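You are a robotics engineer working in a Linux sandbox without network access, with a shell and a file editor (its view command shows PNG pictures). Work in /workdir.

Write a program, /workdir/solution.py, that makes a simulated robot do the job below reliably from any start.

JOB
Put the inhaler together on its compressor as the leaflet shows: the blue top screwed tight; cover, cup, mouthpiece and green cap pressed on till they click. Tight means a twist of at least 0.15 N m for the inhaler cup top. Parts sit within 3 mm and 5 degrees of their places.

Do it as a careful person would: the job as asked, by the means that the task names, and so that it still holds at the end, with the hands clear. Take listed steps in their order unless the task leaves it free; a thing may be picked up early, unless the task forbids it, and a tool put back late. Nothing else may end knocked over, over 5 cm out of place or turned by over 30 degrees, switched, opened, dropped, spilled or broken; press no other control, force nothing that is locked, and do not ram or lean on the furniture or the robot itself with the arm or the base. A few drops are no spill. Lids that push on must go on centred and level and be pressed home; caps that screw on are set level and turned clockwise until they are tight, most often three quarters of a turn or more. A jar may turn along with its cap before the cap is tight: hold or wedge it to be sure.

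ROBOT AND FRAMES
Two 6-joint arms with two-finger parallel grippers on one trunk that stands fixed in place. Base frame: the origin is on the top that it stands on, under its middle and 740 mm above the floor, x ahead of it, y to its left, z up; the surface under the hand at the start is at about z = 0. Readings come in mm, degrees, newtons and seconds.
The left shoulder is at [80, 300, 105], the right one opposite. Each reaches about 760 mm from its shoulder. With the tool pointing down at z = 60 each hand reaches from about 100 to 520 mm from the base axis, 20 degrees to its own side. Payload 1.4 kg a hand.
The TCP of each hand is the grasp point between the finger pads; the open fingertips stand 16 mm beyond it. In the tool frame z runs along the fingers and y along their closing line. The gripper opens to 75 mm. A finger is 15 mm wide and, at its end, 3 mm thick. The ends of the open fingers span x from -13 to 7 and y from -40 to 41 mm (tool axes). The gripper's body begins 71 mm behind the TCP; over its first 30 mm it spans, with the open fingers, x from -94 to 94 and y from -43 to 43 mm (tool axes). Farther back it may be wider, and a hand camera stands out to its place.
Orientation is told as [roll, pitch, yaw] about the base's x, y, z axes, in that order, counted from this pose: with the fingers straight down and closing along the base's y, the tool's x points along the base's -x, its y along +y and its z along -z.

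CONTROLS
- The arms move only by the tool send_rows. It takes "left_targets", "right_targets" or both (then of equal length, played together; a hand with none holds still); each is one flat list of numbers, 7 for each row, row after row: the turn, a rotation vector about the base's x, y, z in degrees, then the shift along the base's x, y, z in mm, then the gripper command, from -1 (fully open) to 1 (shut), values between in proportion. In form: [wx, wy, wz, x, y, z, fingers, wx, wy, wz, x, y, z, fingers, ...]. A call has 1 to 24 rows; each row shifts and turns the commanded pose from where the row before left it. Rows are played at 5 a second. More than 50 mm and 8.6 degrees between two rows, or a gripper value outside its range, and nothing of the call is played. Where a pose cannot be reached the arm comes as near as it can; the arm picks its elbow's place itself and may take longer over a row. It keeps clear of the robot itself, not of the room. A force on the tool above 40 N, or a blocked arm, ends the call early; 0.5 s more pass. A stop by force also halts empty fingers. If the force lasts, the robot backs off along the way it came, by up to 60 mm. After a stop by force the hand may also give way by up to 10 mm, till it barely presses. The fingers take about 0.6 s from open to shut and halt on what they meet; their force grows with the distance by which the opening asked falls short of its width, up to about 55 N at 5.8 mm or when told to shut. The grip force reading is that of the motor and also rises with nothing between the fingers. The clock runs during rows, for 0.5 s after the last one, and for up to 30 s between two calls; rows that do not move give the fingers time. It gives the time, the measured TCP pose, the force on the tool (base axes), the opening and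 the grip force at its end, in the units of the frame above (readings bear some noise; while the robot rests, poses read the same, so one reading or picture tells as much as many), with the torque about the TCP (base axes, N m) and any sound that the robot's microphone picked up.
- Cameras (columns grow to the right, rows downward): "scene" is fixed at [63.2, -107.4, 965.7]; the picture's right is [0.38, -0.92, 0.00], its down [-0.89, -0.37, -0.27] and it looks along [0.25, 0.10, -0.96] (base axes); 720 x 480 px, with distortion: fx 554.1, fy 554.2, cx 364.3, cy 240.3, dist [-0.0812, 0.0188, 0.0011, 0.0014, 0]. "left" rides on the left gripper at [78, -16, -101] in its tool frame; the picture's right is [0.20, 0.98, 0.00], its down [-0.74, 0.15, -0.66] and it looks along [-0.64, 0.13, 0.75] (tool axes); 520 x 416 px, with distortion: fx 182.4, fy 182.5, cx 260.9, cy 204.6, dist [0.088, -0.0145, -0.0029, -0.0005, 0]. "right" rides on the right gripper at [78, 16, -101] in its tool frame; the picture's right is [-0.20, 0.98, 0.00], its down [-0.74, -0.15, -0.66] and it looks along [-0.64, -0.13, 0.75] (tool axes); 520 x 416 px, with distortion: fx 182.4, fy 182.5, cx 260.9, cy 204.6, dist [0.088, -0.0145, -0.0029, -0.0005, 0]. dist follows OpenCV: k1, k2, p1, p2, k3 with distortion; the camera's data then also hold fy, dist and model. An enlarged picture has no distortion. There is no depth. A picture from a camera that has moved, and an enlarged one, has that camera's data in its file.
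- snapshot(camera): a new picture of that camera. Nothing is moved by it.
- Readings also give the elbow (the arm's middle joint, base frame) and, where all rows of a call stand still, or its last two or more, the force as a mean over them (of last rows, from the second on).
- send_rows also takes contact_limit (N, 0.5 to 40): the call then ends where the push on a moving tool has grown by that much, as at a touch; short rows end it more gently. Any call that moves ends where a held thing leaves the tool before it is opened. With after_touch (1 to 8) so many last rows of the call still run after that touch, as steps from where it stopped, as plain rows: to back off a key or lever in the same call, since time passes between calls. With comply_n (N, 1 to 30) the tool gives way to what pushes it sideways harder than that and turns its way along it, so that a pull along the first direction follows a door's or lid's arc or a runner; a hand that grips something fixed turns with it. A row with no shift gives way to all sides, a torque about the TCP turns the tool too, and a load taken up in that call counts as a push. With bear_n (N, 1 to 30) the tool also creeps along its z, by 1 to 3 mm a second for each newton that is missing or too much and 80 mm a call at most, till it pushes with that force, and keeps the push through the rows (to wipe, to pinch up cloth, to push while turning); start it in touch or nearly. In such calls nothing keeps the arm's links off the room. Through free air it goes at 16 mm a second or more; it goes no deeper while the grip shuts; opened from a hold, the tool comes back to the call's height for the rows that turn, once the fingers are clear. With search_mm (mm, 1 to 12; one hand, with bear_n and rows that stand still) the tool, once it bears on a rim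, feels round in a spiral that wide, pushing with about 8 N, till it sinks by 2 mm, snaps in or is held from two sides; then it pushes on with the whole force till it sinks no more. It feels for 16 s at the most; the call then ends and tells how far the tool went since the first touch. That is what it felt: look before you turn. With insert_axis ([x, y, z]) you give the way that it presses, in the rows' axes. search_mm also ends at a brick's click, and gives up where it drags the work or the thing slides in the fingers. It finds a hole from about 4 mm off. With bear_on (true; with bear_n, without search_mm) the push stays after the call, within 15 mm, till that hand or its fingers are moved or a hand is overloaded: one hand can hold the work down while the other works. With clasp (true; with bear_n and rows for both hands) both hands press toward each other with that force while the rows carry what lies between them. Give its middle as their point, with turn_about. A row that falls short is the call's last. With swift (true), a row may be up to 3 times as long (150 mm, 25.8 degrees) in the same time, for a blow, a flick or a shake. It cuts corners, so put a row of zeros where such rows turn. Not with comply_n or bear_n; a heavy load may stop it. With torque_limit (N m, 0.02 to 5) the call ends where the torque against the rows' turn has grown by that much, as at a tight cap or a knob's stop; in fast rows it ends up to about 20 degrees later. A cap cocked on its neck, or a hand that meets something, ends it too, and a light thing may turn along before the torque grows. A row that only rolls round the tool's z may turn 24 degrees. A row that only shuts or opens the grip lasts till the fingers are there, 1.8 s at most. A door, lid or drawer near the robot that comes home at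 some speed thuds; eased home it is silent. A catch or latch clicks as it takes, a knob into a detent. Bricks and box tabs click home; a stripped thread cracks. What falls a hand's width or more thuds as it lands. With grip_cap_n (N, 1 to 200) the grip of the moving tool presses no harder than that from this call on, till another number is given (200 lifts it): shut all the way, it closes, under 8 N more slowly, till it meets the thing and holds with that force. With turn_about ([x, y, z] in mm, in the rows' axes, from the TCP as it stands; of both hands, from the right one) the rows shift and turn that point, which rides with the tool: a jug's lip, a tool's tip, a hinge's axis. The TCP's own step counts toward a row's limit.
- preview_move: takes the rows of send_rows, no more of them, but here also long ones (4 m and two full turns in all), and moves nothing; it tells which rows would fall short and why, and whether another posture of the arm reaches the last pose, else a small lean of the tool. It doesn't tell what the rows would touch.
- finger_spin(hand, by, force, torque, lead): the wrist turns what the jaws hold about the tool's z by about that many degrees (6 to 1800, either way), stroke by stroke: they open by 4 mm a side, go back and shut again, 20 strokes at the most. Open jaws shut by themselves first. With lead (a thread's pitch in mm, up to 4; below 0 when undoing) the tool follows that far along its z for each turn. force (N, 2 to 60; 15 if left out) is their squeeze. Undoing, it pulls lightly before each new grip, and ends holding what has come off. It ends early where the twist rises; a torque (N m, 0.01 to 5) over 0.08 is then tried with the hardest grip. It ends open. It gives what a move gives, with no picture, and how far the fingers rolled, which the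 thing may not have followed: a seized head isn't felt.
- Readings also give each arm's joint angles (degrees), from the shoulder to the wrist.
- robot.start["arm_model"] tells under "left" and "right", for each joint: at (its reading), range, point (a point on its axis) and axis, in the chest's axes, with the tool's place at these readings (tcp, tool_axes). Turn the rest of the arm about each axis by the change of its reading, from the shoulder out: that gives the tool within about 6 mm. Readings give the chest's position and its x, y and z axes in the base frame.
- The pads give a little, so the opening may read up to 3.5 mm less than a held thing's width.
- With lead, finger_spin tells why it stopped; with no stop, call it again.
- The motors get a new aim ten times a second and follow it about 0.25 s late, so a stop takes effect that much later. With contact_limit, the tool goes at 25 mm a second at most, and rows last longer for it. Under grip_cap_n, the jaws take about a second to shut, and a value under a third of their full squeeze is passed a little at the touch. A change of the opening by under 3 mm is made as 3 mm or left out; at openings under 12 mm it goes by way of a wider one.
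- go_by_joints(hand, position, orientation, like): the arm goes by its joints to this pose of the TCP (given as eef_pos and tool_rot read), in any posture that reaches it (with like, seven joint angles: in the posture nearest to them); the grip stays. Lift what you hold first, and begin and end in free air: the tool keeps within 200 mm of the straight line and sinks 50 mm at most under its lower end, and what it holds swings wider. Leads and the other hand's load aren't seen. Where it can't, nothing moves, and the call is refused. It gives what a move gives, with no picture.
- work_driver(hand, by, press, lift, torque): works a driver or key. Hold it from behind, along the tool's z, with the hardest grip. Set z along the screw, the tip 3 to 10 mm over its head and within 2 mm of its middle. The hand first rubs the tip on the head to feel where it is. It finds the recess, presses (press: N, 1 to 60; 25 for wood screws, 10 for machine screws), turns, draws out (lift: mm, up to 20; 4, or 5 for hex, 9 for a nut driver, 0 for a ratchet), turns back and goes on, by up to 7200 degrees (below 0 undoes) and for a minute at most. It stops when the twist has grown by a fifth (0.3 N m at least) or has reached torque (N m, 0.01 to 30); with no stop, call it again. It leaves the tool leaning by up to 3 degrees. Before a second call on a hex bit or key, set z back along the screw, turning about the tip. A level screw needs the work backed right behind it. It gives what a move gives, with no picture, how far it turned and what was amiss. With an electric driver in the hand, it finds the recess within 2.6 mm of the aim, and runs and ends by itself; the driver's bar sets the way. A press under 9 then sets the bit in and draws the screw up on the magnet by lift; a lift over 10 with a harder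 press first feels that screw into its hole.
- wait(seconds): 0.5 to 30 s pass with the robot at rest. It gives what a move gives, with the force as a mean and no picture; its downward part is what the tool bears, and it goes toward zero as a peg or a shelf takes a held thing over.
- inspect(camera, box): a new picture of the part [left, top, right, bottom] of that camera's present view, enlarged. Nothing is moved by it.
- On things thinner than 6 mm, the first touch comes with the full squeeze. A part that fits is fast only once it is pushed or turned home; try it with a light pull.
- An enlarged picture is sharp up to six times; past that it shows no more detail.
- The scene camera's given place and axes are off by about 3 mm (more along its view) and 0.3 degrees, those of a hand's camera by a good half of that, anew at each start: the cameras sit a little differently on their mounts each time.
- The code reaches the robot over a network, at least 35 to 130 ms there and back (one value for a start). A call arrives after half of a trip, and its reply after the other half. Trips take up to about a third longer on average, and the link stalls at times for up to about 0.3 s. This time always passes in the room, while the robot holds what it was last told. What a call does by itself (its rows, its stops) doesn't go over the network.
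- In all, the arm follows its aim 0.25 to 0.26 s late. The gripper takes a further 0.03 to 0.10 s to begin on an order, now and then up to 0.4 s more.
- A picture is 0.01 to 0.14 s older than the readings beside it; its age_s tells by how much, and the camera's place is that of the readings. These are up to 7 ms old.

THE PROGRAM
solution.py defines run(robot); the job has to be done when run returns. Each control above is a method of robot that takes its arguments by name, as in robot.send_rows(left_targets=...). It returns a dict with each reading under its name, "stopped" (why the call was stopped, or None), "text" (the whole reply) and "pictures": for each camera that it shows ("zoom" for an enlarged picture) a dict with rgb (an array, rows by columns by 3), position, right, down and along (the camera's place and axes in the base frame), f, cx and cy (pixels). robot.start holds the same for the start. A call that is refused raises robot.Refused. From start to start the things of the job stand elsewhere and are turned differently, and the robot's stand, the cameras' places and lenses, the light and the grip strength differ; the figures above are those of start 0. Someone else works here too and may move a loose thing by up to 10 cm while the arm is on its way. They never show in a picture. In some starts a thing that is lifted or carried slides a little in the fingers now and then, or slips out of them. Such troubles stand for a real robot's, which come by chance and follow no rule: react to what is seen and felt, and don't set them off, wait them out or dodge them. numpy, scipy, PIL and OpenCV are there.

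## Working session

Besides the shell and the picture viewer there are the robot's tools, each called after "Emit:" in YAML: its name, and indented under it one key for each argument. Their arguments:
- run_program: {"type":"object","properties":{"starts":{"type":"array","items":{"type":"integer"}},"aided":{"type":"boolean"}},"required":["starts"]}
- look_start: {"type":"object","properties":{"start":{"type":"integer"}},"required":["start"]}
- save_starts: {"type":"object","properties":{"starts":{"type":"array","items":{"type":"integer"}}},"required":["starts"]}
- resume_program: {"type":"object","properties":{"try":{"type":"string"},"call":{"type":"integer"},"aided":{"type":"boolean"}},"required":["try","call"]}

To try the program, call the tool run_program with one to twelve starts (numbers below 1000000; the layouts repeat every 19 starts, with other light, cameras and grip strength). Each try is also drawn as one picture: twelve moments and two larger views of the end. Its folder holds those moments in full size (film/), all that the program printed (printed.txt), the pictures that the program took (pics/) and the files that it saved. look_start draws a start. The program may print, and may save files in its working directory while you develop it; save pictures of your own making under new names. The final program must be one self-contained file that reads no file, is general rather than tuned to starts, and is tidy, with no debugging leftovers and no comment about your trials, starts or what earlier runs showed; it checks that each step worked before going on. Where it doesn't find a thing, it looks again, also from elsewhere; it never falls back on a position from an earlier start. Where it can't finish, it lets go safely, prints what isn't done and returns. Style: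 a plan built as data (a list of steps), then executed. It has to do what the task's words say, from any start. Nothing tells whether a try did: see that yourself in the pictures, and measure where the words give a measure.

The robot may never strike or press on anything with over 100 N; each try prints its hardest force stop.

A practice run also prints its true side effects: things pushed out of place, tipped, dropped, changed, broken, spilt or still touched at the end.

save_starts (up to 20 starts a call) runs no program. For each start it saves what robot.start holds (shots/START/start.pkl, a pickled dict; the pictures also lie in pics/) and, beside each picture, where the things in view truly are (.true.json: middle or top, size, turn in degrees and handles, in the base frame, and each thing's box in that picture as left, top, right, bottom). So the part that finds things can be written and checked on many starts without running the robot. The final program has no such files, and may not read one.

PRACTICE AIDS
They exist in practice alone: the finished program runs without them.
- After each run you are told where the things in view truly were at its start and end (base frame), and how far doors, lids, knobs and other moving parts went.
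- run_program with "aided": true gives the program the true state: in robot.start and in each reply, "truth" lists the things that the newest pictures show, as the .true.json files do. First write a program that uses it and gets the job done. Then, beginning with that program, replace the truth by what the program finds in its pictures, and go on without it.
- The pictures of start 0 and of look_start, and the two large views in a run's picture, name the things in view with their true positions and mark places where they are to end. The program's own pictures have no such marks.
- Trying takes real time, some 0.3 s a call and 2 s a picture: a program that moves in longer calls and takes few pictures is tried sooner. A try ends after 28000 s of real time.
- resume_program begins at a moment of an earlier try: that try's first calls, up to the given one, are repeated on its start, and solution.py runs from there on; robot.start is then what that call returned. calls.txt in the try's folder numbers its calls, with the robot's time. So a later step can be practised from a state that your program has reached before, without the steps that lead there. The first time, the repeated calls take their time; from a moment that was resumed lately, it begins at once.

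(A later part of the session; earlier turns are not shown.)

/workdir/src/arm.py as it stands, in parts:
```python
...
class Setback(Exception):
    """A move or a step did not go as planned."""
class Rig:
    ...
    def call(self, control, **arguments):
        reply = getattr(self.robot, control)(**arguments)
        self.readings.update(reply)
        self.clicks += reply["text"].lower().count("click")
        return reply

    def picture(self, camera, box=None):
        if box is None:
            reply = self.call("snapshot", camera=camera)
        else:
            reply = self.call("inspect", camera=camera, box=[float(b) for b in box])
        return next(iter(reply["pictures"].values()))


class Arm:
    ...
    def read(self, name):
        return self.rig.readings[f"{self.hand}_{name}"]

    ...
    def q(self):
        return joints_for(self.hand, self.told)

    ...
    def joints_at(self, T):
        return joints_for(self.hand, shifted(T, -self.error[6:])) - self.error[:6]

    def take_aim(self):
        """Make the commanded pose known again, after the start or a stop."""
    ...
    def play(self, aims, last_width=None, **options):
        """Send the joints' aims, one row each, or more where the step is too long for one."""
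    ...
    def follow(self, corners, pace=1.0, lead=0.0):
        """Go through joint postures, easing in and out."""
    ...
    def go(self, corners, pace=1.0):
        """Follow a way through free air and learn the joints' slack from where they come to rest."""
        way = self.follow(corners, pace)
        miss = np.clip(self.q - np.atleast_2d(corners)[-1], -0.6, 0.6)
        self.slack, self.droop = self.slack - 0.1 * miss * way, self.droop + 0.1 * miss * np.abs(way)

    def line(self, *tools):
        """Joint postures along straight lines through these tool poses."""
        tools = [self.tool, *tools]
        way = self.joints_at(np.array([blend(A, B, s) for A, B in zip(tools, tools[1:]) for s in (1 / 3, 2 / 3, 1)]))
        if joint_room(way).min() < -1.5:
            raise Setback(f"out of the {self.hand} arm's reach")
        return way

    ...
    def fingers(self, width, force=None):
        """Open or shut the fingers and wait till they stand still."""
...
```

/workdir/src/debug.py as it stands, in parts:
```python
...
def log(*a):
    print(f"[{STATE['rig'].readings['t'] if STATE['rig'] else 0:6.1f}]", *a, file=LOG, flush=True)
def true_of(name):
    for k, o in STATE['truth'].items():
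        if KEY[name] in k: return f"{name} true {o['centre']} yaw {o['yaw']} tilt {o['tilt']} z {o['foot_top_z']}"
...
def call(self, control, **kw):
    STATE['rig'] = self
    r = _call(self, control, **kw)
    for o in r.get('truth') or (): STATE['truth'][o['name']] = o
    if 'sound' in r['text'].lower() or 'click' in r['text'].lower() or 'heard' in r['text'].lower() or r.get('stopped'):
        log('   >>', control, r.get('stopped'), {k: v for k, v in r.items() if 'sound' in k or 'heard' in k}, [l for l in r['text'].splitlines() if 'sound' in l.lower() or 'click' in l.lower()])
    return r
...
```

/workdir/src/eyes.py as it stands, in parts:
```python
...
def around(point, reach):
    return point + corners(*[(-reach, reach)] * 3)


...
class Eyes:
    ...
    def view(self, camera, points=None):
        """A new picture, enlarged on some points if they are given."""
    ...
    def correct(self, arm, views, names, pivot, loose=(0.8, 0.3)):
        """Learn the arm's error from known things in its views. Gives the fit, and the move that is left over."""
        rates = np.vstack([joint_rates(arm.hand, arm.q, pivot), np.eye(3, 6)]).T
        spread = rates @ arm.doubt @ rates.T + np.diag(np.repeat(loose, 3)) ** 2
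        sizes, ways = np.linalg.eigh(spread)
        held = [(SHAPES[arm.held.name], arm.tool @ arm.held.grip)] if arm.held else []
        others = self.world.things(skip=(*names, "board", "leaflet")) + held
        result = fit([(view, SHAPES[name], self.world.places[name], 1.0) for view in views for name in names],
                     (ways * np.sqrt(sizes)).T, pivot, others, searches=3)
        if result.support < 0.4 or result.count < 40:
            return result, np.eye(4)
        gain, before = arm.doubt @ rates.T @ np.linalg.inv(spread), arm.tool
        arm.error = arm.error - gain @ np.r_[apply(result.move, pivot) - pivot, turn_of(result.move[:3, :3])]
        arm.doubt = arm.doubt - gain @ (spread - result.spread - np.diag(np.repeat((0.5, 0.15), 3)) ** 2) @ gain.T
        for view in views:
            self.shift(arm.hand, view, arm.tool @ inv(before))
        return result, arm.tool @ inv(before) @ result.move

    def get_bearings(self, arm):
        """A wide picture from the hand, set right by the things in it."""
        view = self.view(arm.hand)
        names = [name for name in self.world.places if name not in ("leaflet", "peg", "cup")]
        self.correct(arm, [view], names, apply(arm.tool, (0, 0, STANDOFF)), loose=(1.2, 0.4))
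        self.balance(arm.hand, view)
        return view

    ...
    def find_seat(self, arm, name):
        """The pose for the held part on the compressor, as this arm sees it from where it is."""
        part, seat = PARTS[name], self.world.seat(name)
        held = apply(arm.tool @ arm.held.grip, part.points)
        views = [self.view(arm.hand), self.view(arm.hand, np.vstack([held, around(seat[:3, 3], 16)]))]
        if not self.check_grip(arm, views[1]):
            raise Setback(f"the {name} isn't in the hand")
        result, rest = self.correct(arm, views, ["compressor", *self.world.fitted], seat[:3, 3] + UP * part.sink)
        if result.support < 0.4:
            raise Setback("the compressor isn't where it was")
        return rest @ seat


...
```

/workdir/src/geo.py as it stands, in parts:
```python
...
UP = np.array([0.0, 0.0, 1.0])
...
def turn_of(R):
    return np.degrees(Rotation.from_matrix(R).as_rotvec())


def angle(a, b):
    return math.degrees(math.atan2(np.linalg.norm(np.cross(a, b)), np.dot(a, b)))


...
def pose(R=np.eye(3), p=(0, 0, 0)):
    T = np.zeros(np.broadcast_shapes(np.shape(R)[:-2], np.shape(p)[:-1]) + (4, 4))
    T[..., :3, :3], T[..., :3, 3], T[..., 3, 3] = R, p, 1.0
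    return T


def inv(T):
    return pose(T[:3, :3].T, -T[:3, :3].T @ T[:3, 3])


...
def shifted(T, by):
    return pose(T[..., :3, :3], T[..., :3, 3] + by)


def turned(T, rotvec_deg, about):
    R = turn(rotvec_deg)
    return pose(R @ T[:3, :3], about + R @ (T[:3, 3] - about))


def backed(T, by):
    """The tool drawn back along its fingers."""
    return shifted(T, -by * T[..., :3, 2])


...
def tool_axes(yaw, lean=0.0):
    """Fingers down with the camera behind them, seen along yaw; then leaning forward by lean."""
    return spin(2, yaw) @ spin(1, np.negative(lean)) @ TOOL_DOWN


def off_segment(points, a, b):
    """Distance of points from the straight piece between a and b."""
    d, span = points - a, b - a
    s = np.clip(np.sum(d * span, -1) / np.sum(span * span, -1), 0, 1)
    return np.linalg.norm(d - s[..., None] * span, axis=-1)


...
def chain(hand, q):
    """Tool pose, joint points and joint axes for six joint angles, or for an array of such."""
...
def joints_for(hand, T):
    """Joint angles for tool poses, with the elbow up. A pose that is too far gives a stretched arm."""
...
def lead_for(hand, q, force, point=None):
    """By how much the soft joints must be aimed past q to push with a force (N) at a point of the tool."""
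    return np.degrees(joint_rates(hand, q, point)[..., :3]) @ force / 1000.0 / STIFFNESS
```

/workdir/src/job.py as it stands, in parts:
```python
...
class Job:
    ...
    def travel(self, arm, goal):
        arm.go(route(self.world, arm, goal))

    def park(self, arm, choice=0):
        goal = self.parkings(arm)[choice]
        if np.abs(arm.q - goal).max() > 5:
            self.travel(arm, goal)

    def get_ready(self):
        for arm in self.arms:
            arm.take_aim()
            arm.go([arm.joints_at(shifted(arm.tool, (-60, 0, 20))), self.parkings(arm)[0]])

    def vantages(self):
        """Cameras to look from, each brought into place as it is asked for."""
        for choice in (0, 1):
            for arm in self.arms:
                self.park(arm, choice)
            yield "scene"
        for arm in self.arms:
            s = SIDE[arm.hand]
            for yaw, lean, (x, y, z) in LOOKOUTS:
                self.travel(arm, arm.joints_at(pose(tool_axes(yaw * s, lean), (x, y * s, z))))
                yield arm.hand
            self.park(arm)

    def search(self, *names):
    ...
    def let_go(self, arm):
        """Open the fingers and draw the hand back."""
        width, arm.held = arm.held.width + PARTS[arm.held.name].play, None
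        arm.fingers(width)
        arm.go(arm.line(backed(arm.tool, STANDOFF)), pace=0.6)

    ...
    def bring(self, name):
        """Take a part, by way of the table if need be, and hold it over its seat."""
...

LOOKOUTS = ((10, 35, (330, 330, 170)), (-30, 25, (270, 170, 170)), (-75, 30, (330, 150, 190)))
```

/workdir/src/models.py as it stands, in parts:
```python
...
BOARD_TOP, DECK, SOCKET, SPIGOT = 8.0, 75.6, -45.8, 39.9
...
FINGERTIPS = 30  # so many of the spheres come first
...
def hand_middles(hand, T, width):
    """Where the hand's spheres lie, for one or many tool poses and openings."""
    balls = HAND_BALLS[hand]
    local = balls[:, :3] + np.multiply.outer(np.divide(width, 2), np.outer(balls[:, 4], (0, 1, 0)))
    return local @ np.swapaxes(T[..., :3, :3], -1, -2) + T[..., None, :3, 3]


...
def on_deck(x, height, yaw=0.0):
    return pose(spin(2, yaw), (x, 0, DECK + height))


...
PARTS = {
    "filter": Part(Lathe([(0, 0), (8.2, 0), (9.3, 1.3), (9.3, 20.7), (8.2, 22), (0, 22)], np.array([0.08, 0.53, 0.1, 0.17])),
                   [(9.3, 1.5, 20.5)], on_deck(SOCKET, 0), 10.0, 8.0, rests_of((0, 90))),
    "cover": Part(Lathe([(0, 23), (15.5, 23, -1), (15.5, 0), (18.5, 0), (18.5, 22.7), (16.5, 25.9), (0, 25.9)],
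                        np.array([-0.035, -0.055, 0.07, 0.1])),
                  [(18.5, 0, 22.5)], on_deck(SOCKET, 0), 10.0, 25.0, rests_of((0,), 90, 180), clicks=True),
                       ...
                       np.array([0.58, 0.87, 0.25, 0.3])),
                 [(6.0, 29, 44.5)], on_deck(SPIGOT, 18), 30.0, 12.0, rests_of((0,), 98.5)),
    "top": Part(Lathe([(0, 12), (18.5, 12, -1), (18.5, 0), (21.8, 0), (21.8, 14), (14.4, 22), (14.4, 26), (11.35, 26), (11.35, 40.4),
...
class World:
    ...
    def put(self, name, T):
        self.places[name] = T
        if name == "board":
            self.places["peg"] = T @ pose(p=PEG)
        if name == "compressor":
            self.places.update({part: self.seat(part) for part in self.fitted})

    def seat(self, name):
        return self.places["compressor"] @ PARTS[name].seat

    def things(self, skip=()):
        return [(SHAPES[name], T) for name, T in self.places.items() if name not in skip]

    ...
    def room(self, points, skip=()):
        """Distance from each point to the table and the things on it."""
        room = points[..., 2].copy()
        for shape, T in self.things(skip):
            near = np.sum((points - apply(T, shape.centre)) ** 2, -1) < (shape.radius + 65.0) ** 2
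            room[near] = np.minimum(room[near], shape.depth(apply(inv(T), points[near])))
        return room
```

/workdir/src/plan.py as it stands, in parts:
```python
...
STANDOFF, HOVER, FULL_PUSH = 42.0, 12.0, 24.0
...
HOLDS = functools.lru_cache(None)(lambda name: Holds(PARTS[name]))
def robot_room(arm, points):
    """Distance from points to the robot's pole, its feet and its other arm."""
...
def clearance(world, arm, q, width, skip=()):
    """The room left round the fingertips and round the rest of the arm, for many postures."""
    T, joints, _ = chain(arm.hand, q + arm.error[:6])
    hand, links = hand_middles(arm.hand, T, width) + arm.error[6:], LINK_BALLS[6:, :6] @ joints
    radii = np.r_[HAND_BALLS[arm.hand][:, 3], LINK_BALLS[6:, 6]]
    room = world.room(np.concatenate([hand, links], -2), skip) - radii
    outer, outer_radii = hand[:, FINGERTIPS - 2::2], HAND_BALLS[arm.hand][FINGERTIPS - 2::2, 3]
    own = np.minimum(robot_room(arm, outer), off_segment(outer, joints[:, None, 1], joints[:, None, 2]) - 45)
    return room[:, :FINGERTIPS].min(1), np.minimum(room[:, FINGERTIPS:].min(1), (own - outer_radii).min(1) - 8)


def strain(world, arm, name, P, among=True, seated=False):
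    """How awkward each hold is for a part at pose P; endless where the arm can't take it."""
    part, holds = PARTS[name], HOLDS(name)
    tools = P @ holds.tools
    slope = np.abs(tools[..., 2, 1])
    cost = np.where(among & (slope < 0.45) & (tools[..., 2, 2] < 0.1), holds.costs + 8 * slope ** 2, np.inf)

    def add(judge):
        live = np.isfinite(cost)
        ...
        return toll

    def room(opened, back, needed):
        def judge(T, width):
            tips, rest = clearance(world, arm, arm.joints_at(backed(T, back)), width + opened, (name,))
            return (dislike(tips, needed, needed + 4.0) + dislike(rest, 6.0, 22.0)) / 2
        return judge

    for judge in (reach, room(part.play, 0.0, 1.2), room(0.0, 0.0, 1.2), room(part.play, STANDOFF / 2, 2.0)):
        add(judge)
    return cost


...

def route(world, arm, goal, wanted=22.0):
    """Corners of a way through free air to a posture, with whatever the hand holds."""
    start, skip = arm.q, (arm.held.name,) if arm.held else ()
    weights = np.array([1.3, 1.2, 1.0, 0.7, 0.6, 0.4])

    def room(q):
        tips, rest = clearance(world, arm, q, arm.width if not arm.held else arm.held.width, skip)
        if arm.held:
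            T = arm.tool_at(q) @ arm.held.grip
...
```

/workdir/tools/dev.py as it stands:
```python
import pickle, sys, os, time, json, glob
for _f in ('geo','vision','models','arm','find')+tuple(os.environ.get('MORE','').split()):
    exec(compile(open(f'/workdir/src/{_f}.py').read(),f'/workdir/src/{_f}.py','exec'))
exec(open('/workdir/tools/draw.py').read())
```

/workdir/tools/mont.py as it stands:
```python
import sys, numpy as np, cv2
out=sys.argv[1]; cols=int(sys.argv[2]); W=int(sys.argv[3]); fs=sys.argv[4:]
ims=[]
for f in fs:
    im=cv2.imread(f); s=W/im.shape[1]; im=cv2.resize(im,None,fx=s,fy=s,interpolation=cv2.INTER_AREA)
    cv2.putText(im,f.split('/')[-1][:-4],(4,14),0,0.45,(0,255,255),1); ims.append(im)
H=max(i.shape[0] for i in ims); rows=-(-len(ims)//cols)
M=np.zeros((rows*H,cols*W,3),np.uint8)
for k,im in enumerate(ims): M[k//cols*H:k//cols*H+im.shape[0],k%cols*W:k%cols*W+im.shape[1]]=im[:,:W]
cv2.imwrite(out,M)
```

```bash
cd /workdir && grep -E "plan|seat|down|F[0-9]|eased|END|>>" runs/013_start20/log.txt | sed -e 's/ \+/ /g; s/\[ /[/g; s/\.0\b//g' | cut -c1-170; echo; grep -E "F[0-9]|>>|cup" runs/013_start23/log.txt | sed -e 's/ \+/ /g; s/\[ /[/g; s/\.0\b//g' | cut -c1-170 | tail -16; grep -E "recognise cap" runs/013_start21/log.txt | cut -c1-120; tail -22 runs/013_start20/log.txt | grep -E "correct|grip" | cut -c1-200
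```

```text
[13] plan filter right final cost 5.1 w 18.6 alpha 30 h 28 q [71. 27. 103. 48. 120. -95.] [10. 24. 91. 61. 60. 100.] 1.0s
[63.4] seat filter miss [0.9 -2.2 26.6] tilt 1.5 filter true [430, -115, 116] yaw 62 tilt 3 z [104, 127]
[65.7] seat filter miss [0.5 -2. 16.4] tilt 0.6 filter true [430, -115, 105] yaw 61 tilt 2 z [94, 117]
[73.4] seat filter miss [-0.8 1.2 15.7] tilt 0.4 filter true [429, -112, 104] yaw 61 tilt 1 z [93, 116]
[76.4] seat filter miss [0.1 -0.3 14.9] tilt 0.4 filter true [430, -113, 103] yaw 61 tilt 1 z [92, 115]
[79.1] down [-0.8 0.1 1.1] F [0.7 0. 1.9] op 17.8 clicks 0
[80.4] F2 [-2. -0. -2.6] F [-1.6 0.5 2.7] op 17.8 clicks 0
[81.8] F4 [-1.9 -0.8 -3.4] F [-2.5 -0.3 4.3] op 17.8 clicks 0
[83.3] eased [-1.6 -0.5 -2. ] F [0.2 -0.3 2.6] op 17.8 clicks 0
[83.3] seat filter miss [-1.4 0.2 -0.9] tilt 1.1 filter true [428, -114, 87] yaw 61 tilt 0 z [76, 98]
[87.2] END filter true [428, -113, 87] yaw 61 tilt 0 z [76, 98]
[87.2] plan cover right final cost 3.3 w 37 alpha 20 h 24 q [70. 37. 75. 52. 104. 39.] [26. 26. 77. 64. 76. -49.] 0.9s
[115.9] seat cover miss [-1.3 2.5 24.5] tilt 1 cover true [427, -111, 114] yaw -96 tilt 1 z [101, 128]
[122.7] seat cover miss [0.3 -0.4 15.4] tilt 1 cover true [429, -115, 105] yaw -96 tilt 1 z [92, 118]
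[125.4] down [0.2 -0.3 0.4] F [2.5 2.5 3.4] op 35.9 clicks 0
[126.8] F3 [0. -0.1 -0.1] F [4.4 2.2 6.8] op 35.9 clicks 0
[128.1] F6 [0.1 -0.2 -0.6] F [0.3 0.5 7. ] op 35.9 clicks 0
[129.5] F9 [-0.2 -0.4 -1. ] F [1.5 0.6 9.3] op 35.9 clicks 0
[130.8] F12 [-0.3 -0.4 -1.5] F [1. 0.6 12. ] op 35.9 clicks 0
[132.2] >> send_rows None {'heard': 'snap'} []
[132.2] F15 [-0.6 -0. -3. ] F [-0.5 0.7 14.8] op 35.9 clicks 0
[133.5] F18 [-0.8 -0. -3.4] F [1. 1. 18.9] op 35.9 clicks 0
[134.9] F21 [-1.5 -0.7 -3.8] F [-1.9 0.1 18.9] op 35.9 clicks 0
[136.2] F24 [-2.6 -1.1 -4.7] F [-2.1 -1.2 21.5] op 35.9 clicks 0
[137.8] eased [0.3 0.6 -1.2] F [-2. -0.6 0.7] op 35.9 clicks 0
[137.8] seat cover miss [1. 2.3 -1.3] tilt 0.7 cover true [429, -114, 89] yaw -96 tilt 0 z [76, 102]
[141.9] END cover true [429, -114, 89] yaw -96 tilt 0 z [76, 102]
[141.9] plan cup right final cost 4.4 w 37.8 alpha 80 h 32 q [1. 9. 118. 64. 91. 5.] [5. -17. 158. -33. 36. -14.] 0.5s
[168.3] seat cup miss [-1.1 -3.4 21. ] tilt 1.2 cup true [346, -140, 121] yaw -129 tilt 1 z [97, 146]
[176.3] seat cup miss [-2.4 1.2 21.5] tilt 0.6 cup true [345, -136, 122] yaw -127 tilt 1 z [98, 146]
[184.2] seat cup miss [-0.1 0.5 19.5] tilt 0.6 cup true [347, -137, 120] yaw -128 tilt 1 z [96, 144]
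[187.2] down [-0.3 -0.1 0.2] F [-0.9 0.6 1.5] op 36.7 clicks 0
[188.5] F3 [-0.7 0.5 -0.3] F [-0.1 0. 3.9] op 36.7 clicks 0
[189.9] F6 [-0.8 0.2 -1.2] F [-1.3 -1.3 7.8] op 36.7 clicks 0
[191.2] F9 [-1.7 0.9 -2. ] F [0. -0.4 9.2] op 36.7 clicks 0
[192.6] F12 [-3.2 0.7 -5.7] F [-0.8 0.5 11.6] op 36.7 clicks 0
[194] F15 [-2.9 -0.6 -7.2] F [1.6 -0.4 13.7] op 36.7 clicks 0
[195.3] >> send_rows None {'heard': 'snap'} []
[195.3] F18 [-4. -0.8 -8.8] F [-1.4 0.6 17.6] op 36.7 clicks 0
[196.7] F21 [-6.1 -0.7 -11.3] F [0.8 0.9 18.3] op 36.7 clicks 0
[198] F24 [-6.5 -0.7 -11.8] F [2.4 2.2 20. ] op 36.7 clicks 0
[200.4] eased [-1.5 -0.3 -1.5] F [2.1 -0.4 -0.7] op 36.7 clicks 0
[200.4] seat cup miss [-1.4 -2.3 -0.7] tilt 1 cup true [347, -138, 100] yaw -129 tilt 0 z [76, 124]
[204.4] END cup true [347, -138, 100] yaw -129 tilt 0 z [76, 124]
[204.4] plan cone right final cost 3.8 w 12 alpha 30 h 48 q [53. 47. 64. 65. 121. -97.] [51. 2. 109. 64. 121. -102.] 0.3s
[232] plan cone right final cost 3.8 w 12 alpha 20 h 48 q [55. 31. 86. 61. 112. -95.] [46. 2. 104. 68. 111. -106.] 0.4s
[262.5] seat cone miss [-4.3 2.2 41.1] tilt 0.7 cone true [343, -137, 162] yaw 1 tilt 1 z [139, 186]
[270.6] seat cone miss [0.4 0. 36.3] tilt 0.4 cone true [348, -139, 157] yaw 1 tilt 0 z [134, 181]
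[274.4] down [-0.5 0.5 -0.4] F [1.9 1.7 1.4] op 10.8 clicks 0
[275.7] F2 [-1.9 0.9 -3.6] F [2.4 2.6 1.6] op 10.8 clicks 0
[277.1] F4 [-2.6 1.5 -4.9] F [2.8 1.9 2.4] op 10.8 clicks 0
[278.6] eased [-1.9 1.2 -4.2] F [2.7 1.8 0.5] op 10.8 clicks 0
[278.6] seat cone miss [-1.7 1.9 -4.7] tilt 0.8 cone true [346, -138, 117] yaw 1 tilt 1 z [94, 140]
[282.8] END cone true [346, -138, 115] yaw 1 tilt 0 z [92, 138]
[282.8] plan top right final cost 3.1 w 22.7 alpha 20 h 43 q [-5. 19. 98. 43. 89. -4.] [31. 5. 91. 66. 101. 28.] 1.6s
 seat = self.eyes.find_seat(arm, name)
 File "solution.py", line 1474, in find_seat

[17.4] recognise cup 0.37 [64.8 215.1 18.9] tilt 90 dir -0 0.6s ov010 cup true [188, 146, 22] yaw 112 tilt 103 z [-6, 51]
[17.4] recognise cup 0.35 [46.6 -217. 18.9] tilt 90 dir 180 0.7s ov011 cup true [188, 146, 22] yaw 112 tilt 103 z [-6, 51]
[61.3] F2 [-0.1 0. 0.3] F [-2.1 1.2 4.9] op 17.8 clicks 0
[62.7] F4 [-0.1 0.7 -0.7] F [-1.7 0.7 5.7] op 17.8 clicks 0
[126.9] F3 [-0.7 0.9 -1.1] F [-0.3 -0.4 5.6] op 35.9 clicks 0
[128.3] F6 [-1. 1. -1.6] F [-0.4 0.3 8.2] op 35.9 clicks 0
[129.6] F9 [-1.3 1. -2.1] F [-0.7 -0.9 10.7] op 35.9 clicks 0
[131] F12 [-1.9 1.1 -2.9] F [-1.8 0.7 13.6] op 35.9 clicks 0
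[132.4] >> send_rows None {'heard': 'snap'} []
[132.4] F15 [-2.5 1.1 -3.9] F [-0.8 -0.2 17.5] op 35.9 clicks 0
[133.7] F18 [-2.8 0.9 -4.4] F [-1.7 1. 18.8] op 35.9 clicks 0
[135.1] F21 [-3.7 1.4 -5. ] F [-1.5 -1.8 21.6] op 35.9 clicks 0
[136.5] F24 [-5.4 2.7 -11. ] F [-0.7 -1.2 21.7] op 35.9 clicks 0
[142.2] plan cup left final cost 3.9 w 37.8 alpha 70 h 32 q [93. 0. 140. 51. 119. -64.] [67. 1. 128. 0. 150. 40.] 0.6s
[149.2] recognise cup 0.63 [182.1 143.7 24.4] tilt 102 dir -162 0.4s ov039 cup true [188, 146, 22] yaw 112 tilt 103 z [-6, 51]
<run_path>.Setback: the fingers missed the cup: they are 0 mm apart
[  16.2]  recognise cap 0.39 [200.7 404.8   6.6] tilt 0 dir -52 0.7s ov003 cap true [205.0, 408.0, 7.0] yaw -35.0 tilt 0
[ 296.3]  correct right sup 0.48 n 196 move [-3.7 -1.8 -5.2] [-0.2  0.6 -0.3] err [-0.   0.2 -0.  -0.8 -1.5 -0.7 -1.4  3.2 -0.7] 0.1s ov061
[ 304.6]  grip top sup 0.32 n 398 [-0.1 -1.   0.5] [-0.2  0.6  0.1] op 21.9 21.5 ov063
[ 309.9]  grip top sup 0.34 n 336 [-0.3 -0.1  0.5] [ 0.1  0.1 -0. ] op 21.9 21.9 
[ 309.9]  correct right sup 0.38 n 539 move [-1.5  2.   1. ] [ 0.4 -0.1  0.2] err [-0.   0.2 -0.  -0.8 -1.5 -0.7 -1.4  3.2 -0.7] 0.4s ov064 ov065
```

```bash
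cd /workdir && grep -A6 "plan cup" runs/013_start23/log.txt | cut -c1-200 | head -5; ls runs/013_start23/film; python tools/mont.py pics/a.png 4 390 runs/013_start23/ov009.jpg runs/013_start23/ov038.jpg runs/013_start23/ov039.jpg $(ls runs/013_start23/film/*.png | tail -1) runs/013_start20/ov0{41,57,64,65}.jpg
```

```text
[ 142.2] plan cup left final cost 3.9 w 37.8 alpha 70 h 32 q [ 93.   0. 140.  51. 119. -64.] [ 67.   1. 128.   0. 150.  40.] 0.6s
[ 142.2]  route 2 0.1s
[ 149.2]  correct left sup 0.88 n 74 move [-2.3 -2.3  0.6] [ 0.  -0.  -0.5] err [-0.1 -0.1  1.1  3.1  0.5 -0.5  8.5 -0.4 -0.9] 0.1s ov038
[ 149.2]  recognise cup 0.63 [182.1 143.7  24.4] tilt 102 dir -162 0.4s ov039 cup true [188.0, 146.0, 22.0] yaw 112.0 tilt 103 z [-6.0, 51.0]
[ 162.8] Traceback (most recent call last):
00_0s.png
01_15s.png
02_23s.png
03_48s.png
04_60s.png
05_75s.png
06_86s.png
07_97s.png
08_108s.png
09_130s.png
10_148s.png
11_163s.png
```

View /workdir/pics/a.png

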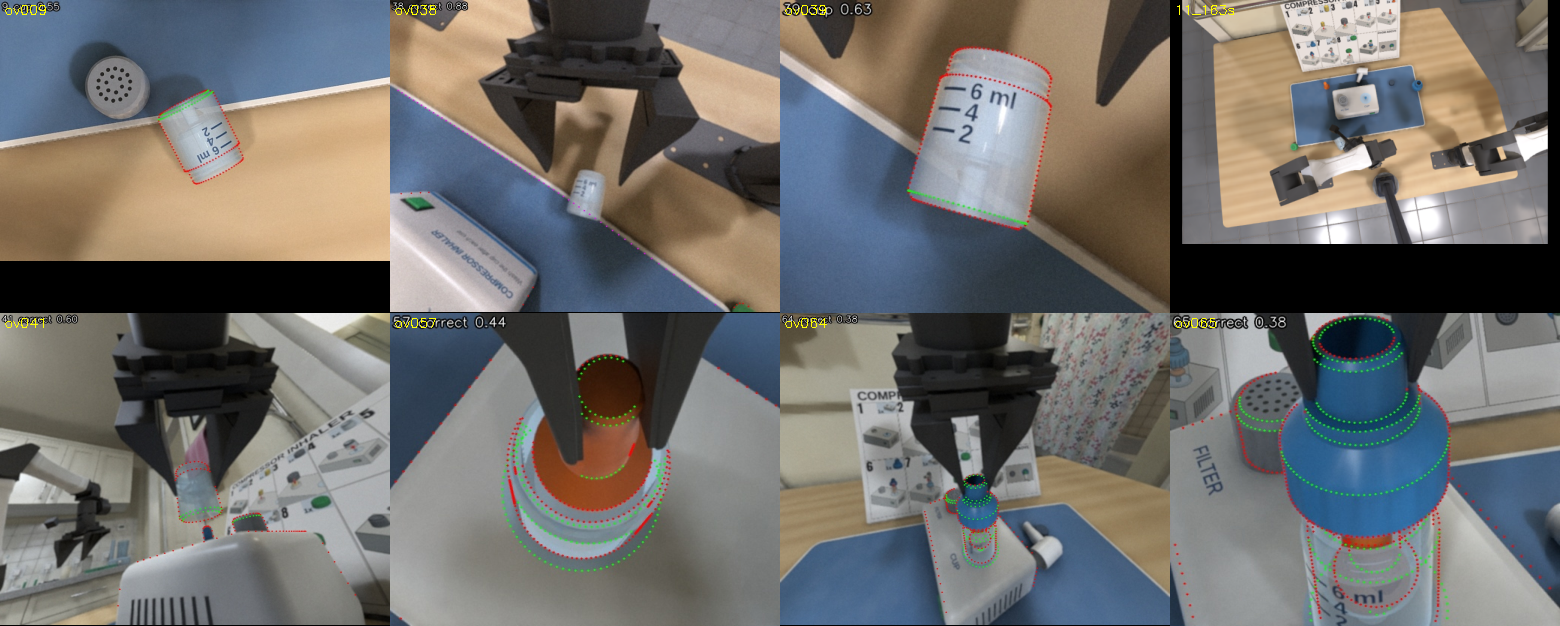

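```bash
cd /workdir && tail -12 runs/013_start23/calls.txt; python -c "
import cv2
a=cv2.imread('runs/013_start23/film/11_163s.png'); print(a.shape)
cv2.imwrite('pics/a.png',cv2.resize(a[170:400,150:460],None,fx=2.5,fy=2.5,interpolation=cv2.INTER_CUBIC))"; ls runs/013_start23 | grep -v ov
```

```text
107 148.4 s send_rows
108 149.2 s send_rows
109 149.3 s snapshot
110 149.4 s inspect
111 152.4 s send_rows
112 153.6 s send_rows
113 154.8 s send_rows
114 155.9 s send_rows
115 157.1 s send_rows
116 158.2 s send_rows
117 162.0 s send_rows
118 162.8 s send_rows
(400, 640, 3)
calls.txt
film
film.png
log.txt
pics
printed.txt
solution.py
```

View /workdir/pics/a.png

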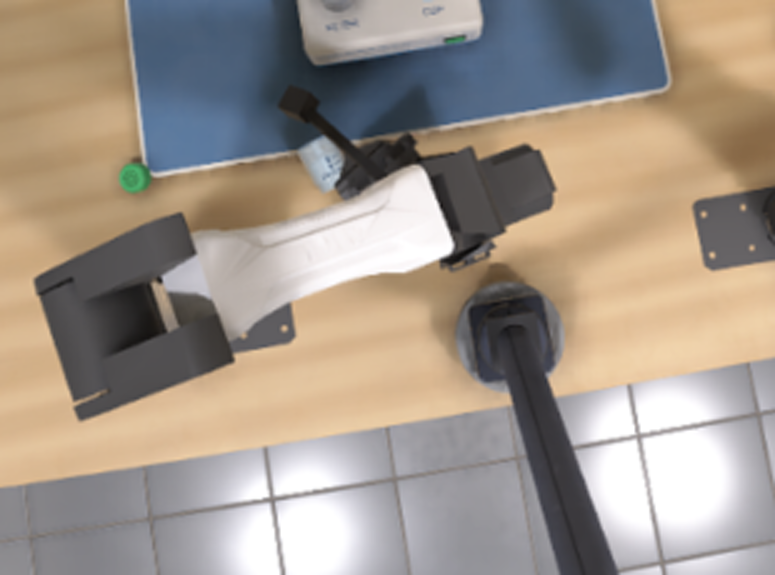

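```bash
cd /workdir && python - <<'E'
exec(open('tools/dev.py').read())
T,P,_=chain('left',[93,0,140,51,119,-64]); print(P); T2=backed(T,42); print(chain('left',joints_for('left',T2))[1]); print(hand_middles('left',T2,60)[-17:].round())
E
```

```text
[[ 60.   300.   105.  ]
 [ 58.95 280.03 105.  ]
 [ 58.95 280.03 369.  ]
 [ 48.31  76.86 219.89]
 [ 49.04  90.96 147.25]
 [ 49.04  90.96 147.25]]
[[ 60.   300.   105.  ]
 [ 57.09 280.21 105.  ]
 [ 58.57 290.29 368.8 ]
 [ 25.76  67.51 255.16]
 [ 28.34  85.03 183.31]
 [ 28.34  85.03 183.31]]
[[ 94. 141. 123.]
 [105. 110. 124.]
 [116.  79. 125.]
 [ 64. 130. 104.]
 [ 75.  99. 105.]
 [ 86.  68. 106.]
 [ 35. 118.  85.]
 [ 46.  87.  86.]
 [ 57.  56.  87.]
 [ 59.  94. 131.]
 [ 44.  89. 157.]
 [ 29.  85. 182.]
 [ 94. 109. 162.]
 [109. 118. 172.]
 [124. 128. 182.]
 [138. 138. 192.]
 [159. 150. 198.]]
```

```bash
cd /workdir && python - <<'E'
p='src/plan.py'; s=open(p).read()
old=s[s.index("    outer, outer_radii"):s.index("def strain(")]
new='''    own = np.minimum(robot_room(arm, hand[:, FINGERTIPS - 2:]), off_segment(hand[:, FINGERTIPS - 2:], joints[:, None, 1], joints[:, None, 2]) - 45)
    own = np.concatenate([own, robot_room(arm, links[:, 3:]) - 10], 1) - np.r_[radii[FINGERTIPS - 2:-8], radii[-5:]]
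    return room[:, :FINGERTIPS].min(1), np.minimum(room[:, FINGERTIPS:].min(1), own.min(1) - 8)


'''
s=s.replace(old,new)
s=s.replace("room(part.play, STANDOFF / 2, 2.0)):","room(part.play, STANDOFF / 2, 2.0), room(part.play, STANDOFF, 2.0)):")
s=s.replace('''def route(world''','''def plan_strokes(world, arms, name, band):
    """The arm and its tool poses for the widest clockwise stroke that turns a part on its seat."""
    holds, P = HOLDS(name), world.seat(name)
    among = np.isclose(holds.widths, 2 * band[0])[:, None]
    best = (-np.inf,)
    for arm in arms:
        cost = strain(world, arm, name, P, among)
        worst = cost
        for steps in range(1, 14):
            worst = np.maximum(worst, np.roll(cost, steps, 1))
            k, first = np.unravel_index(np.argmin(worst), worst.shape)
            best = max(best, (0.35 * steps - worst[k, first], arm, P @ holds.tools[k, first], 15.0 * steps), key=lambda b: b[0])
    if len(best) == 1:
        raise Setback(f"no way to turn the {name}")
    return best[1:]


def route(world''')
open(p,'w').write(s)
p='src/arm.py'; s=open(p).read()
s=s.replace('''self.clicks += reply["text"].lower().count("click")''','''self.clicks += any(sound in str(reply.get("heard")) for sound in ("snap", "click"))''')
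s=s.replace('''        miss = np.clip(self.q - np.atleast_2d(corners)[-1], -0.6, 0.6)
''','''        miss = self.q - np.atleast_2d(corners)[-1]
        if np.abs(miss).max() > 3.5:
            self.take_aim()
            raise Setback(f"the {self.hand} arm fell short")
        miss = np.clip(miss, -0.6, 0.6)
''')
open(p,'w').write(s)
p='src/eyes.py'; s=open(p).read()
s=s.replace("self.world.places[name], 1.0) for view in views for name in names]","self.world.places[name], 0.3 if name in self.world.fitted else 1.0)\n                      for view in views for name in names]")
s=s.replace('''["compressor", *self.world.fitted], seat''','''self.world.assembly(), seat''')
s=s.replace('''if name not in ("leaflet", "peg", "cup")]''','''if name not in ("leaflet", "peg", "cup", *self.world.fitted)]''')
open(p,'w').write(s)
p='src/models.py'; s=open(p).read()
s=s.replace("on_deck(SPIGOT, 18), 30.0","on_deck(SPIGOT, 16.4), 32.0")
s=s.replace('''    def things(self, skip=()):''','''    def assembly(self):
        """The compressor and what shows of the parts on it."""
        return ["compressor"] + [name for name in self.fitted if name not in ("filter", "cone")]

    def things(self, skip=()):''')
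open(p,'w').write(s)
p='src/job.py'; s=open(p).read()
s=s.replace("LOOKOUTS = ((10, 35, (330, 330, 170)), (-30, 25, (270, 170, 170)), (-75, 30, (330, 150, 190)))","LOOKOUTS = ((70, 12, (290, 340, 140)), (0, 15, (290, 290, 150)), (-35, 20, (260, 170, 160)), (-80, 25, (320, 170, 170)))")
s=s.replace('''                self.travel(arm, arm.joints_at(pose(tool_axes(yaw * s, lean), (x, y * s, z))))
                yield arm.hand
''','''                q = arm.joints_at(pose(tool_axes(yaw * s, lean), (x, y * s, z)))
                if np.min(clearance(self.world, arm, q[None], arm.width)) > 20:
                    self.travel(arm, q)
                    yield arm.hand
''')
open(p,'w').write(s)
p='src/debug.py'; s=open(p).read()
s=s.replace("    for o in r.get('truth')","    STATE['text'] = r['text'] if control == 'send_rows' else STATE.get('text')\n    for o in r.get('truth')")
s=s.replace("'sound' in r['text'].lower() or 'click' in r['text'].lower() or 'heard' in r['text'].lower() or r.get('stopped')","r.get('heard') or r.get('stopped')").replace(", {k: v for k, v in r.items() if 'sound' in k or 'heard' in k}, [l for l in r['text'].splitlines() if 'sound' in l.lower() or 'click' in l.lower()])",", r.get('heard'))")
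s+='''_si = Setback.__init__
def si(self, msg): _si(self, msg); log('SETBACK', msg, *([STATE['text'][:700]] if 'short' in msg else []))
Setback.__init__ = si
'''
open(p,'w').write(s)
E
cat > src/x2.py <<'E'

def run(robot):
    job=Job(robot); W=job.world
    def both(): job.rig.picture('scene'); job.rig.picture(arm.hand); return ' '.join(str(true_of(n)).split('true')[-1] for n in ('top','cup'))
    try:
        job.get_ready(); job.search('compressor',*PARTS)
        for name in PARTS:
            part=PARTS[name]
            arm,tool=job.bring(name); q=arm.joints_at(tool)
            def rep(tag):
                d=arm.tool@arm.held.grip; s=tool@arm.held.grip
                log(' ',tag,d[:3,3]-s[:3,3],'F',np.array(arm.read('contact_force')),'op',arm.read('opening'),'clicks',job.rig.clicks)
            arm.follow(arm.line(tool),pace=0.25); rep('down')
            base=arm.aim
            for F in ((6,9,12,15,18,21,24) if part.clicks else (2,)):
                c=job.rig.clicks
                arm.play(np.linspace(arm.aim,base+lead_for(arm.hand,q,-UP*F),4)[[1,2,3,3]]); rep(f'F{F}')
                if job.rig.clicks>c: break
            arm.play(np.linspace(arm.aim,base,5)[[1,2,3,4,4]]); rep('eased')
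            try: job.eyes.find_seat(arm,name)
            except Setback as e: log(e)
            held=arm.tool@arm.held.grip
            W.fitted.append(name); W.put(name,W.seat(name)); job.let_go(arm)
            job.eyes.correct(arm,[job.eyes.view(arm.hand,around(W.seat(name)[:3,3]+UP*15,28))],W.assembly(),W.seat(name)[:3,3]); log('END',true_of(name))
            if name=='top':
                rise=held[2,3]-W.seat(name)[2,3]
                a2,first,sweep=plan_strokes(W,job.arms,'top',part.bands[0]); axis=W.seat(name)[:3,3]
                if a2 is not arm: job.park(arm)
                arm=a2; first=shifted(first,UP*rise*0.5); log('STROKE',arm.hand,sweep,'rise',rise,'lean',angle(first[:3,2],-UP),(inv(W.seat(name))@first)[:3,3],arm.joints_at(first),arm.joints_at(turned(first,-UP*sweep,axis)))
                arm.width=60; job.travel(arm,arm.joints_at(backed(first,STANDOFF)))
                job.eyes.correct(arm,[job.eyes.view(arm.hand)],W.assembly(),axis)
                arm.go(arm.line(first),pace=0.6)
                for N in (10,10,10,10,10,18,30,55):
                    arm.fingers(0,N); log('ST grip',N,arm.read('opening'),arm.read('finger_force'),both())
                    for a in np.linspace(0,sweep,4)[1:]:
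                        T=turned(first,-UP*a,axis); qs=arm.joints_at(np.array([turned(first,-UP*b,axis) for b in np.linspace(a-sweep/3,a,5)[1:]]))
                        l=lead_for(arm.hand,qs[-1],-UP*3)
                        arm.follow(qs,pace=0.7,lead=l)
                        log('ST  ',round(a),'pos',arm.tool[:3,3]-T[:3,3],'rot',turn_of(arm.tool[:3,:3]@T[:3,:3].T),'F',np.array(arm.read('contact_force')),'M',arm.read('ft_torque'))
                    arm.fingers(58); log('ST  after',both())
                    arm.go(arm.joints_at(np.array([turned(first,-UP*b,axis) for b in np.linspace(sweep,0,12)[1:]])))
                arm.go(arm.line(backed(arm.tool,STANDOFF)))
    except Exception:
        log(traceback.format_exc()); print(traceback.format_exc()[-100:])
E
./build.sh debug x2; python tools/t13.py 4 | tail -9
```

```text
1757 solution.py
cap (1037, 24, 4, 4) 24888 0.1
4 filter left final cost 5.1 w 18.6 alpha 30 h 28 [  4.  22. 111.  64.  65.  55.] [ 13.  12. 106.  63.  60.  88.] 1.0s
4 cover left final cost 3.2 w 37.0 alpha 10 h 22 [ 37. -13. 137.  57.  80. -94.] [ 37.  15.  92.  66.  82. -53.] 1.2s
4 cup left via [233. 213.  27.] tilt 90 cost 6.8 w 37.8 alpha 130 h 11 [ 73. -31. 154.  37. 125.  58.] [ 45. -15. 142.  53. 130.  91.] 3.8s
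4 cup left final cost 3.6 w 37.8 alpha 60 h 32 [ -4.  17. 119.  67.  71.  37.] [ 61.   3. 120.  17. 140.  43.] 0.9s
4 cone left final cost 4.1 w 12.0 alpha 30 h 49 [ 1. 27. 97. 56. 60. 90.] [  63.   15.   94.   64.  119. -104.] 0.5s
4 top right final cost 3.2 w 22.7 alpha 20 h 43 [ 20.  16. 102.  66. 110. 102.] [49. 26. 65. 69. 91.  4.] 2.8s
4 no way to take the mouthpiece to its place
4 cap left final cost 5.4 w 28.8 alpha 30 h 18 [  5. -22. 147.  61. 120. 100.] [ 49.  13.  76.  66. 106.  30.] 1.1s
```

Emit:
run_program:
  starts: [38,21,23,45]
  aided: true

```text
start 38: the program ran to its end; ended at 303 s after 184 calls; force stops 0; side effects: nb cup is still touched; picture: runs/014_start38/film.png
truly, at the start (base frame, mm): inhaler compressor middle [418.0, -25.0, 49.0], turned 89.0 degrees; felt air filter middle [185.0, 12.0, 9.0], turned -91.0 degrees; mist jet cone middle [352.0, 183.0, 31.0], turned -60.0 degrees; air filter cover middle [290.0, 127.0, 21.0], turned 45.0 degrees; inhaler medicine cup middle [286.0, -98.0, 27.0], turned -12.0 degrees; inhaler cup top middle [369.0, -220.0, 29.0], turned -138.0 degrees; inhaler mouthpiece middle [371.0, -152.0, 31.0], turned -94.0 degrees; air valve cap middle [265.0, 263.0, 15.0], turned 148.0 degrees; blue work board middle [335.0, 11.0, 11.0], turned -94.0 degrees; inhaler leaflet middle [614.0, -44.0, 133.0], turned -88.0 degrees
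truly, at the end (base frame, mm): inhaler compressor middle [418.0, -25.0, 49.0], turned 89.0 degrees; mist jet cone middle [352.0, 183.0, 31.0], turned -60.0 degrees; air filter cover middle [417.0, -71.0, 89.0], turned -46.0 degrees; inhaler medicine cup middle [425.0, 23.0, 113.0], turned 150.0 degrees; inhaler cup top middle [369.0, -220.0, 29.0], turned -138.0 degrees; inhaler mouthpiece middle [371.0, -152.0, 31.0], turned -94.0 degrees; air valve cap middle [266.0, 263.0, 15.0], turned 148.0 degrees; blue work board middle [335.0, 11.0, 11.0], turned -94.0 degrees; inhaler leaflet middle [614.0, -44.0, 133.0], turned -88.0 degrees; left sliding door middle [800.0, 70.0, 295.0], slid to 519.0 (shut 0.0, open 519.0)
truly, parts that move: left sliding door slides from 0 (shut) to 519 (open) mm: 519 at the start, 519 to 519 on the way, 519 at the end
 Setback("the compressor isn't where it was")
<run_path>.Setback: the compressor isn't where it was

start 21: the program ran to its end; ended at 642 s after 359 calls; force stops 0; side effects: nb mouth is still touched; picture: runs/014_start21/film.png
truly, at the start (base frame, mm): inhaler compressor middle [408.0, 136.0, 49.0], turned 92.0 degrees; felt air filter middle [265.0, 87.0, 19.0], turned 27.0 degrees; mist jet cone middle [429.0, 14.0, 31.0], turned 126.0 degrees; air filter cover middle [447.0, 333.0, 21.0], turned -165.0 degrees; inhaler medicine cup middle [228.0, -117.0, 27.0], turned -14.0 degrees; inhaler cup top middle [429.0, -139.0, 29.0], turned 35.0 degrees; inhaler mouthpiece middle [324.0, 42.0, 20.0], turned -75.0 degrees; air valve cap middle [205.0, 408.0, 7.0], turned -35.0 degrees; blue work board middle [335.0, 93.0, 11.0], turned -88.0 degrees; inhaler leaflet middle [595.0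, 97.0, 133.0], turned -90.0 degrees
truly, at the end (base frame, mm): inhaler compressor middle [407.0, 137.0, 49.0], turned 91.0 degrees; air filter cover middle [407.0, 91.0, 89.0], turned 107.0 degrees; inhaler medicine cup middle [406.0, 177.0, 100.0], turned -164.0 degrees; inhaler cup top middle [406.0, 177.0, 136.0], turned 4.0 degrees; inhaler mouthpiece middle [420.0, 168.0, 197.0], turned 91.0 degrees; air valve cap middle [205.0, 408.0, 7.0], turned -35.0 degrees; blue work board middle [335.0, 93.0, 11.0], turned -88.0 degrees; inhaler leaflet middle [595.0, 97.0, 133.0], turned -90.0 degrees; left sliding door middle [800.0, 170.0, 295.0], slid to 519.0 (shut 0.0, open 519.0)
truly, parts that move: left sliding door slides from 0 (shut) to 519 (open) mm: 519 at the start, 519 to 519 on the way, 519 at the end
 Setback("the compressor isn't where it was")
<run_path>.Setback: the compressor isn't where it was

start 23: the program ran to its end; ended at 611 s after 347 calls; force stops 0; side effects: nb top is still touched; picture: runs/014_start23/film.png
truly, at the start (base frame, mm): inhaler compressor middle [339.0, 60.0, 49.0], turned -90.0 degrees; felt air filter middle [305.0, 176.0, 19.0], turned 175.0 degrees; mist jet cone middle [435.0, 170.0, 31.0], turned 171.0 degrees; air filter cover middle [228.0, 193.0, 21.0], turned 66.0 degrees; inhaler medicine cup middle [188.0, 146.0, 22.0], turned 112.0 degrees; inhaler cup top middle [375.0, -203.0, 29.0], turned 58.0 degrees; inhaler mouthpiece middle [454.0, 17.0, 20.0], turned 167.0 degrees; air valve cap middle [206.0, 334.0, 11.0], turned -179.0 degrees; blue work board middle [339.0, 60.0, 11.0], turned -90.0 degrees; inhaler leaflet middle [614.0, 53.0, 133.0], turned -91.0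 degrees
truly, at the end (base frame, mm): inhaler compressor middle [289.0, 94.0, 48.0], turned -91.0 degrees; mist jet cone middle [288.0, 54.0, 115.0], turned -70.0 degrees; air filter cover middle [290.0, 140.0, 89.0], turned -85.0 degrees; inhaler medicine cup middle [288.0, 54.0, 100.0], turned -122.0 degrees; inhaler cup top middle [288.0, 54.0, 135.0], turned 28.0 degrees; inhaler mouthpiece middle [460.0, 10.0, 20.0], turned -166.0 degrees; air valve cap middle [207.0, 333.0, 11.0], turned -174.0 degrees; blue work board middle [339.0, 60.0, 10.0], turned -90.0 degrees; inhaler leaflet middle [614.0, 53.0, 133.0], turned -91.0 degrees
truly, parts that move: left sliding door slides from 0 (shut) to 519 (open) mm: 519 at the start, 519 to 519 on the way, 519 at the end
go
    raise Setback(f"the {self.hand} arm fell short")
<run_path>.Setback: the left arm fell short

start 45: the program ran to its end; ended at 25 s after 18 calls; force stops 0; side effects: none; picture: runs/014_start45/film.png
truly, at the start (base frame, mm): inhaler compressor middle [380.0, 41.0, 49.0], turned -86.0 degrees; felt air filter middle [126.0, 238.0, 9.0], turned -92.0 degrees; mist jet cone middle [306.0, 225.0, 31.0], turned 118.0 degrees; air filter cover middle [148.0, 170.0, 20.0], turned 169.0 degrees; inhaler medicine cup middle [196.0, -18.0, 27.0], turned 59.0 degrees; inhaler cup top middle [408.0, -240.0, 29.0], turned -66.0 degrees; inhaler mouthpiece middle [316.0, -135.0, 20.0], turned 53.0 degrees; air valve cap middle [157.0, 352.0, 7.0], turned 135.0 degrees; inhaler leaflet middle [561.0, 40.0, 133.0], turned -90.0 degrees; blue work board middle [289.0, 10.0, 11.0], turned -90.0 degrees
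truly, at the end (base frame, mm): inhaler compressor middle [380.0, 41.0, 49.0], turned -86.0 degrees; felt air filter middle [126.0, 238.0, 9.0], turned -92.0 degrees; mist jet cone middle [306.0, 225.0, 31.0], turned 118.0 degrees; air filter cover middle [148.0, 170.0, 20.0], turned 169.0 degrees; inhaler medicine cup middle [196.0, -18.0, 27.0], turned 59.0 degrees; inhaler cup top middle [408.0, -240.0, 29.0], turned -66.0 degrees; inhaler mouthpiece middle [316.0, -135.0, 20.0], turned 53.0 degrees; air valve cap middle [157.0, 352.0, 7.0], turned 135.0 degrees
no way to take the {name} to its place")
<run_path>.Setback: no way to take the filter to its place
```

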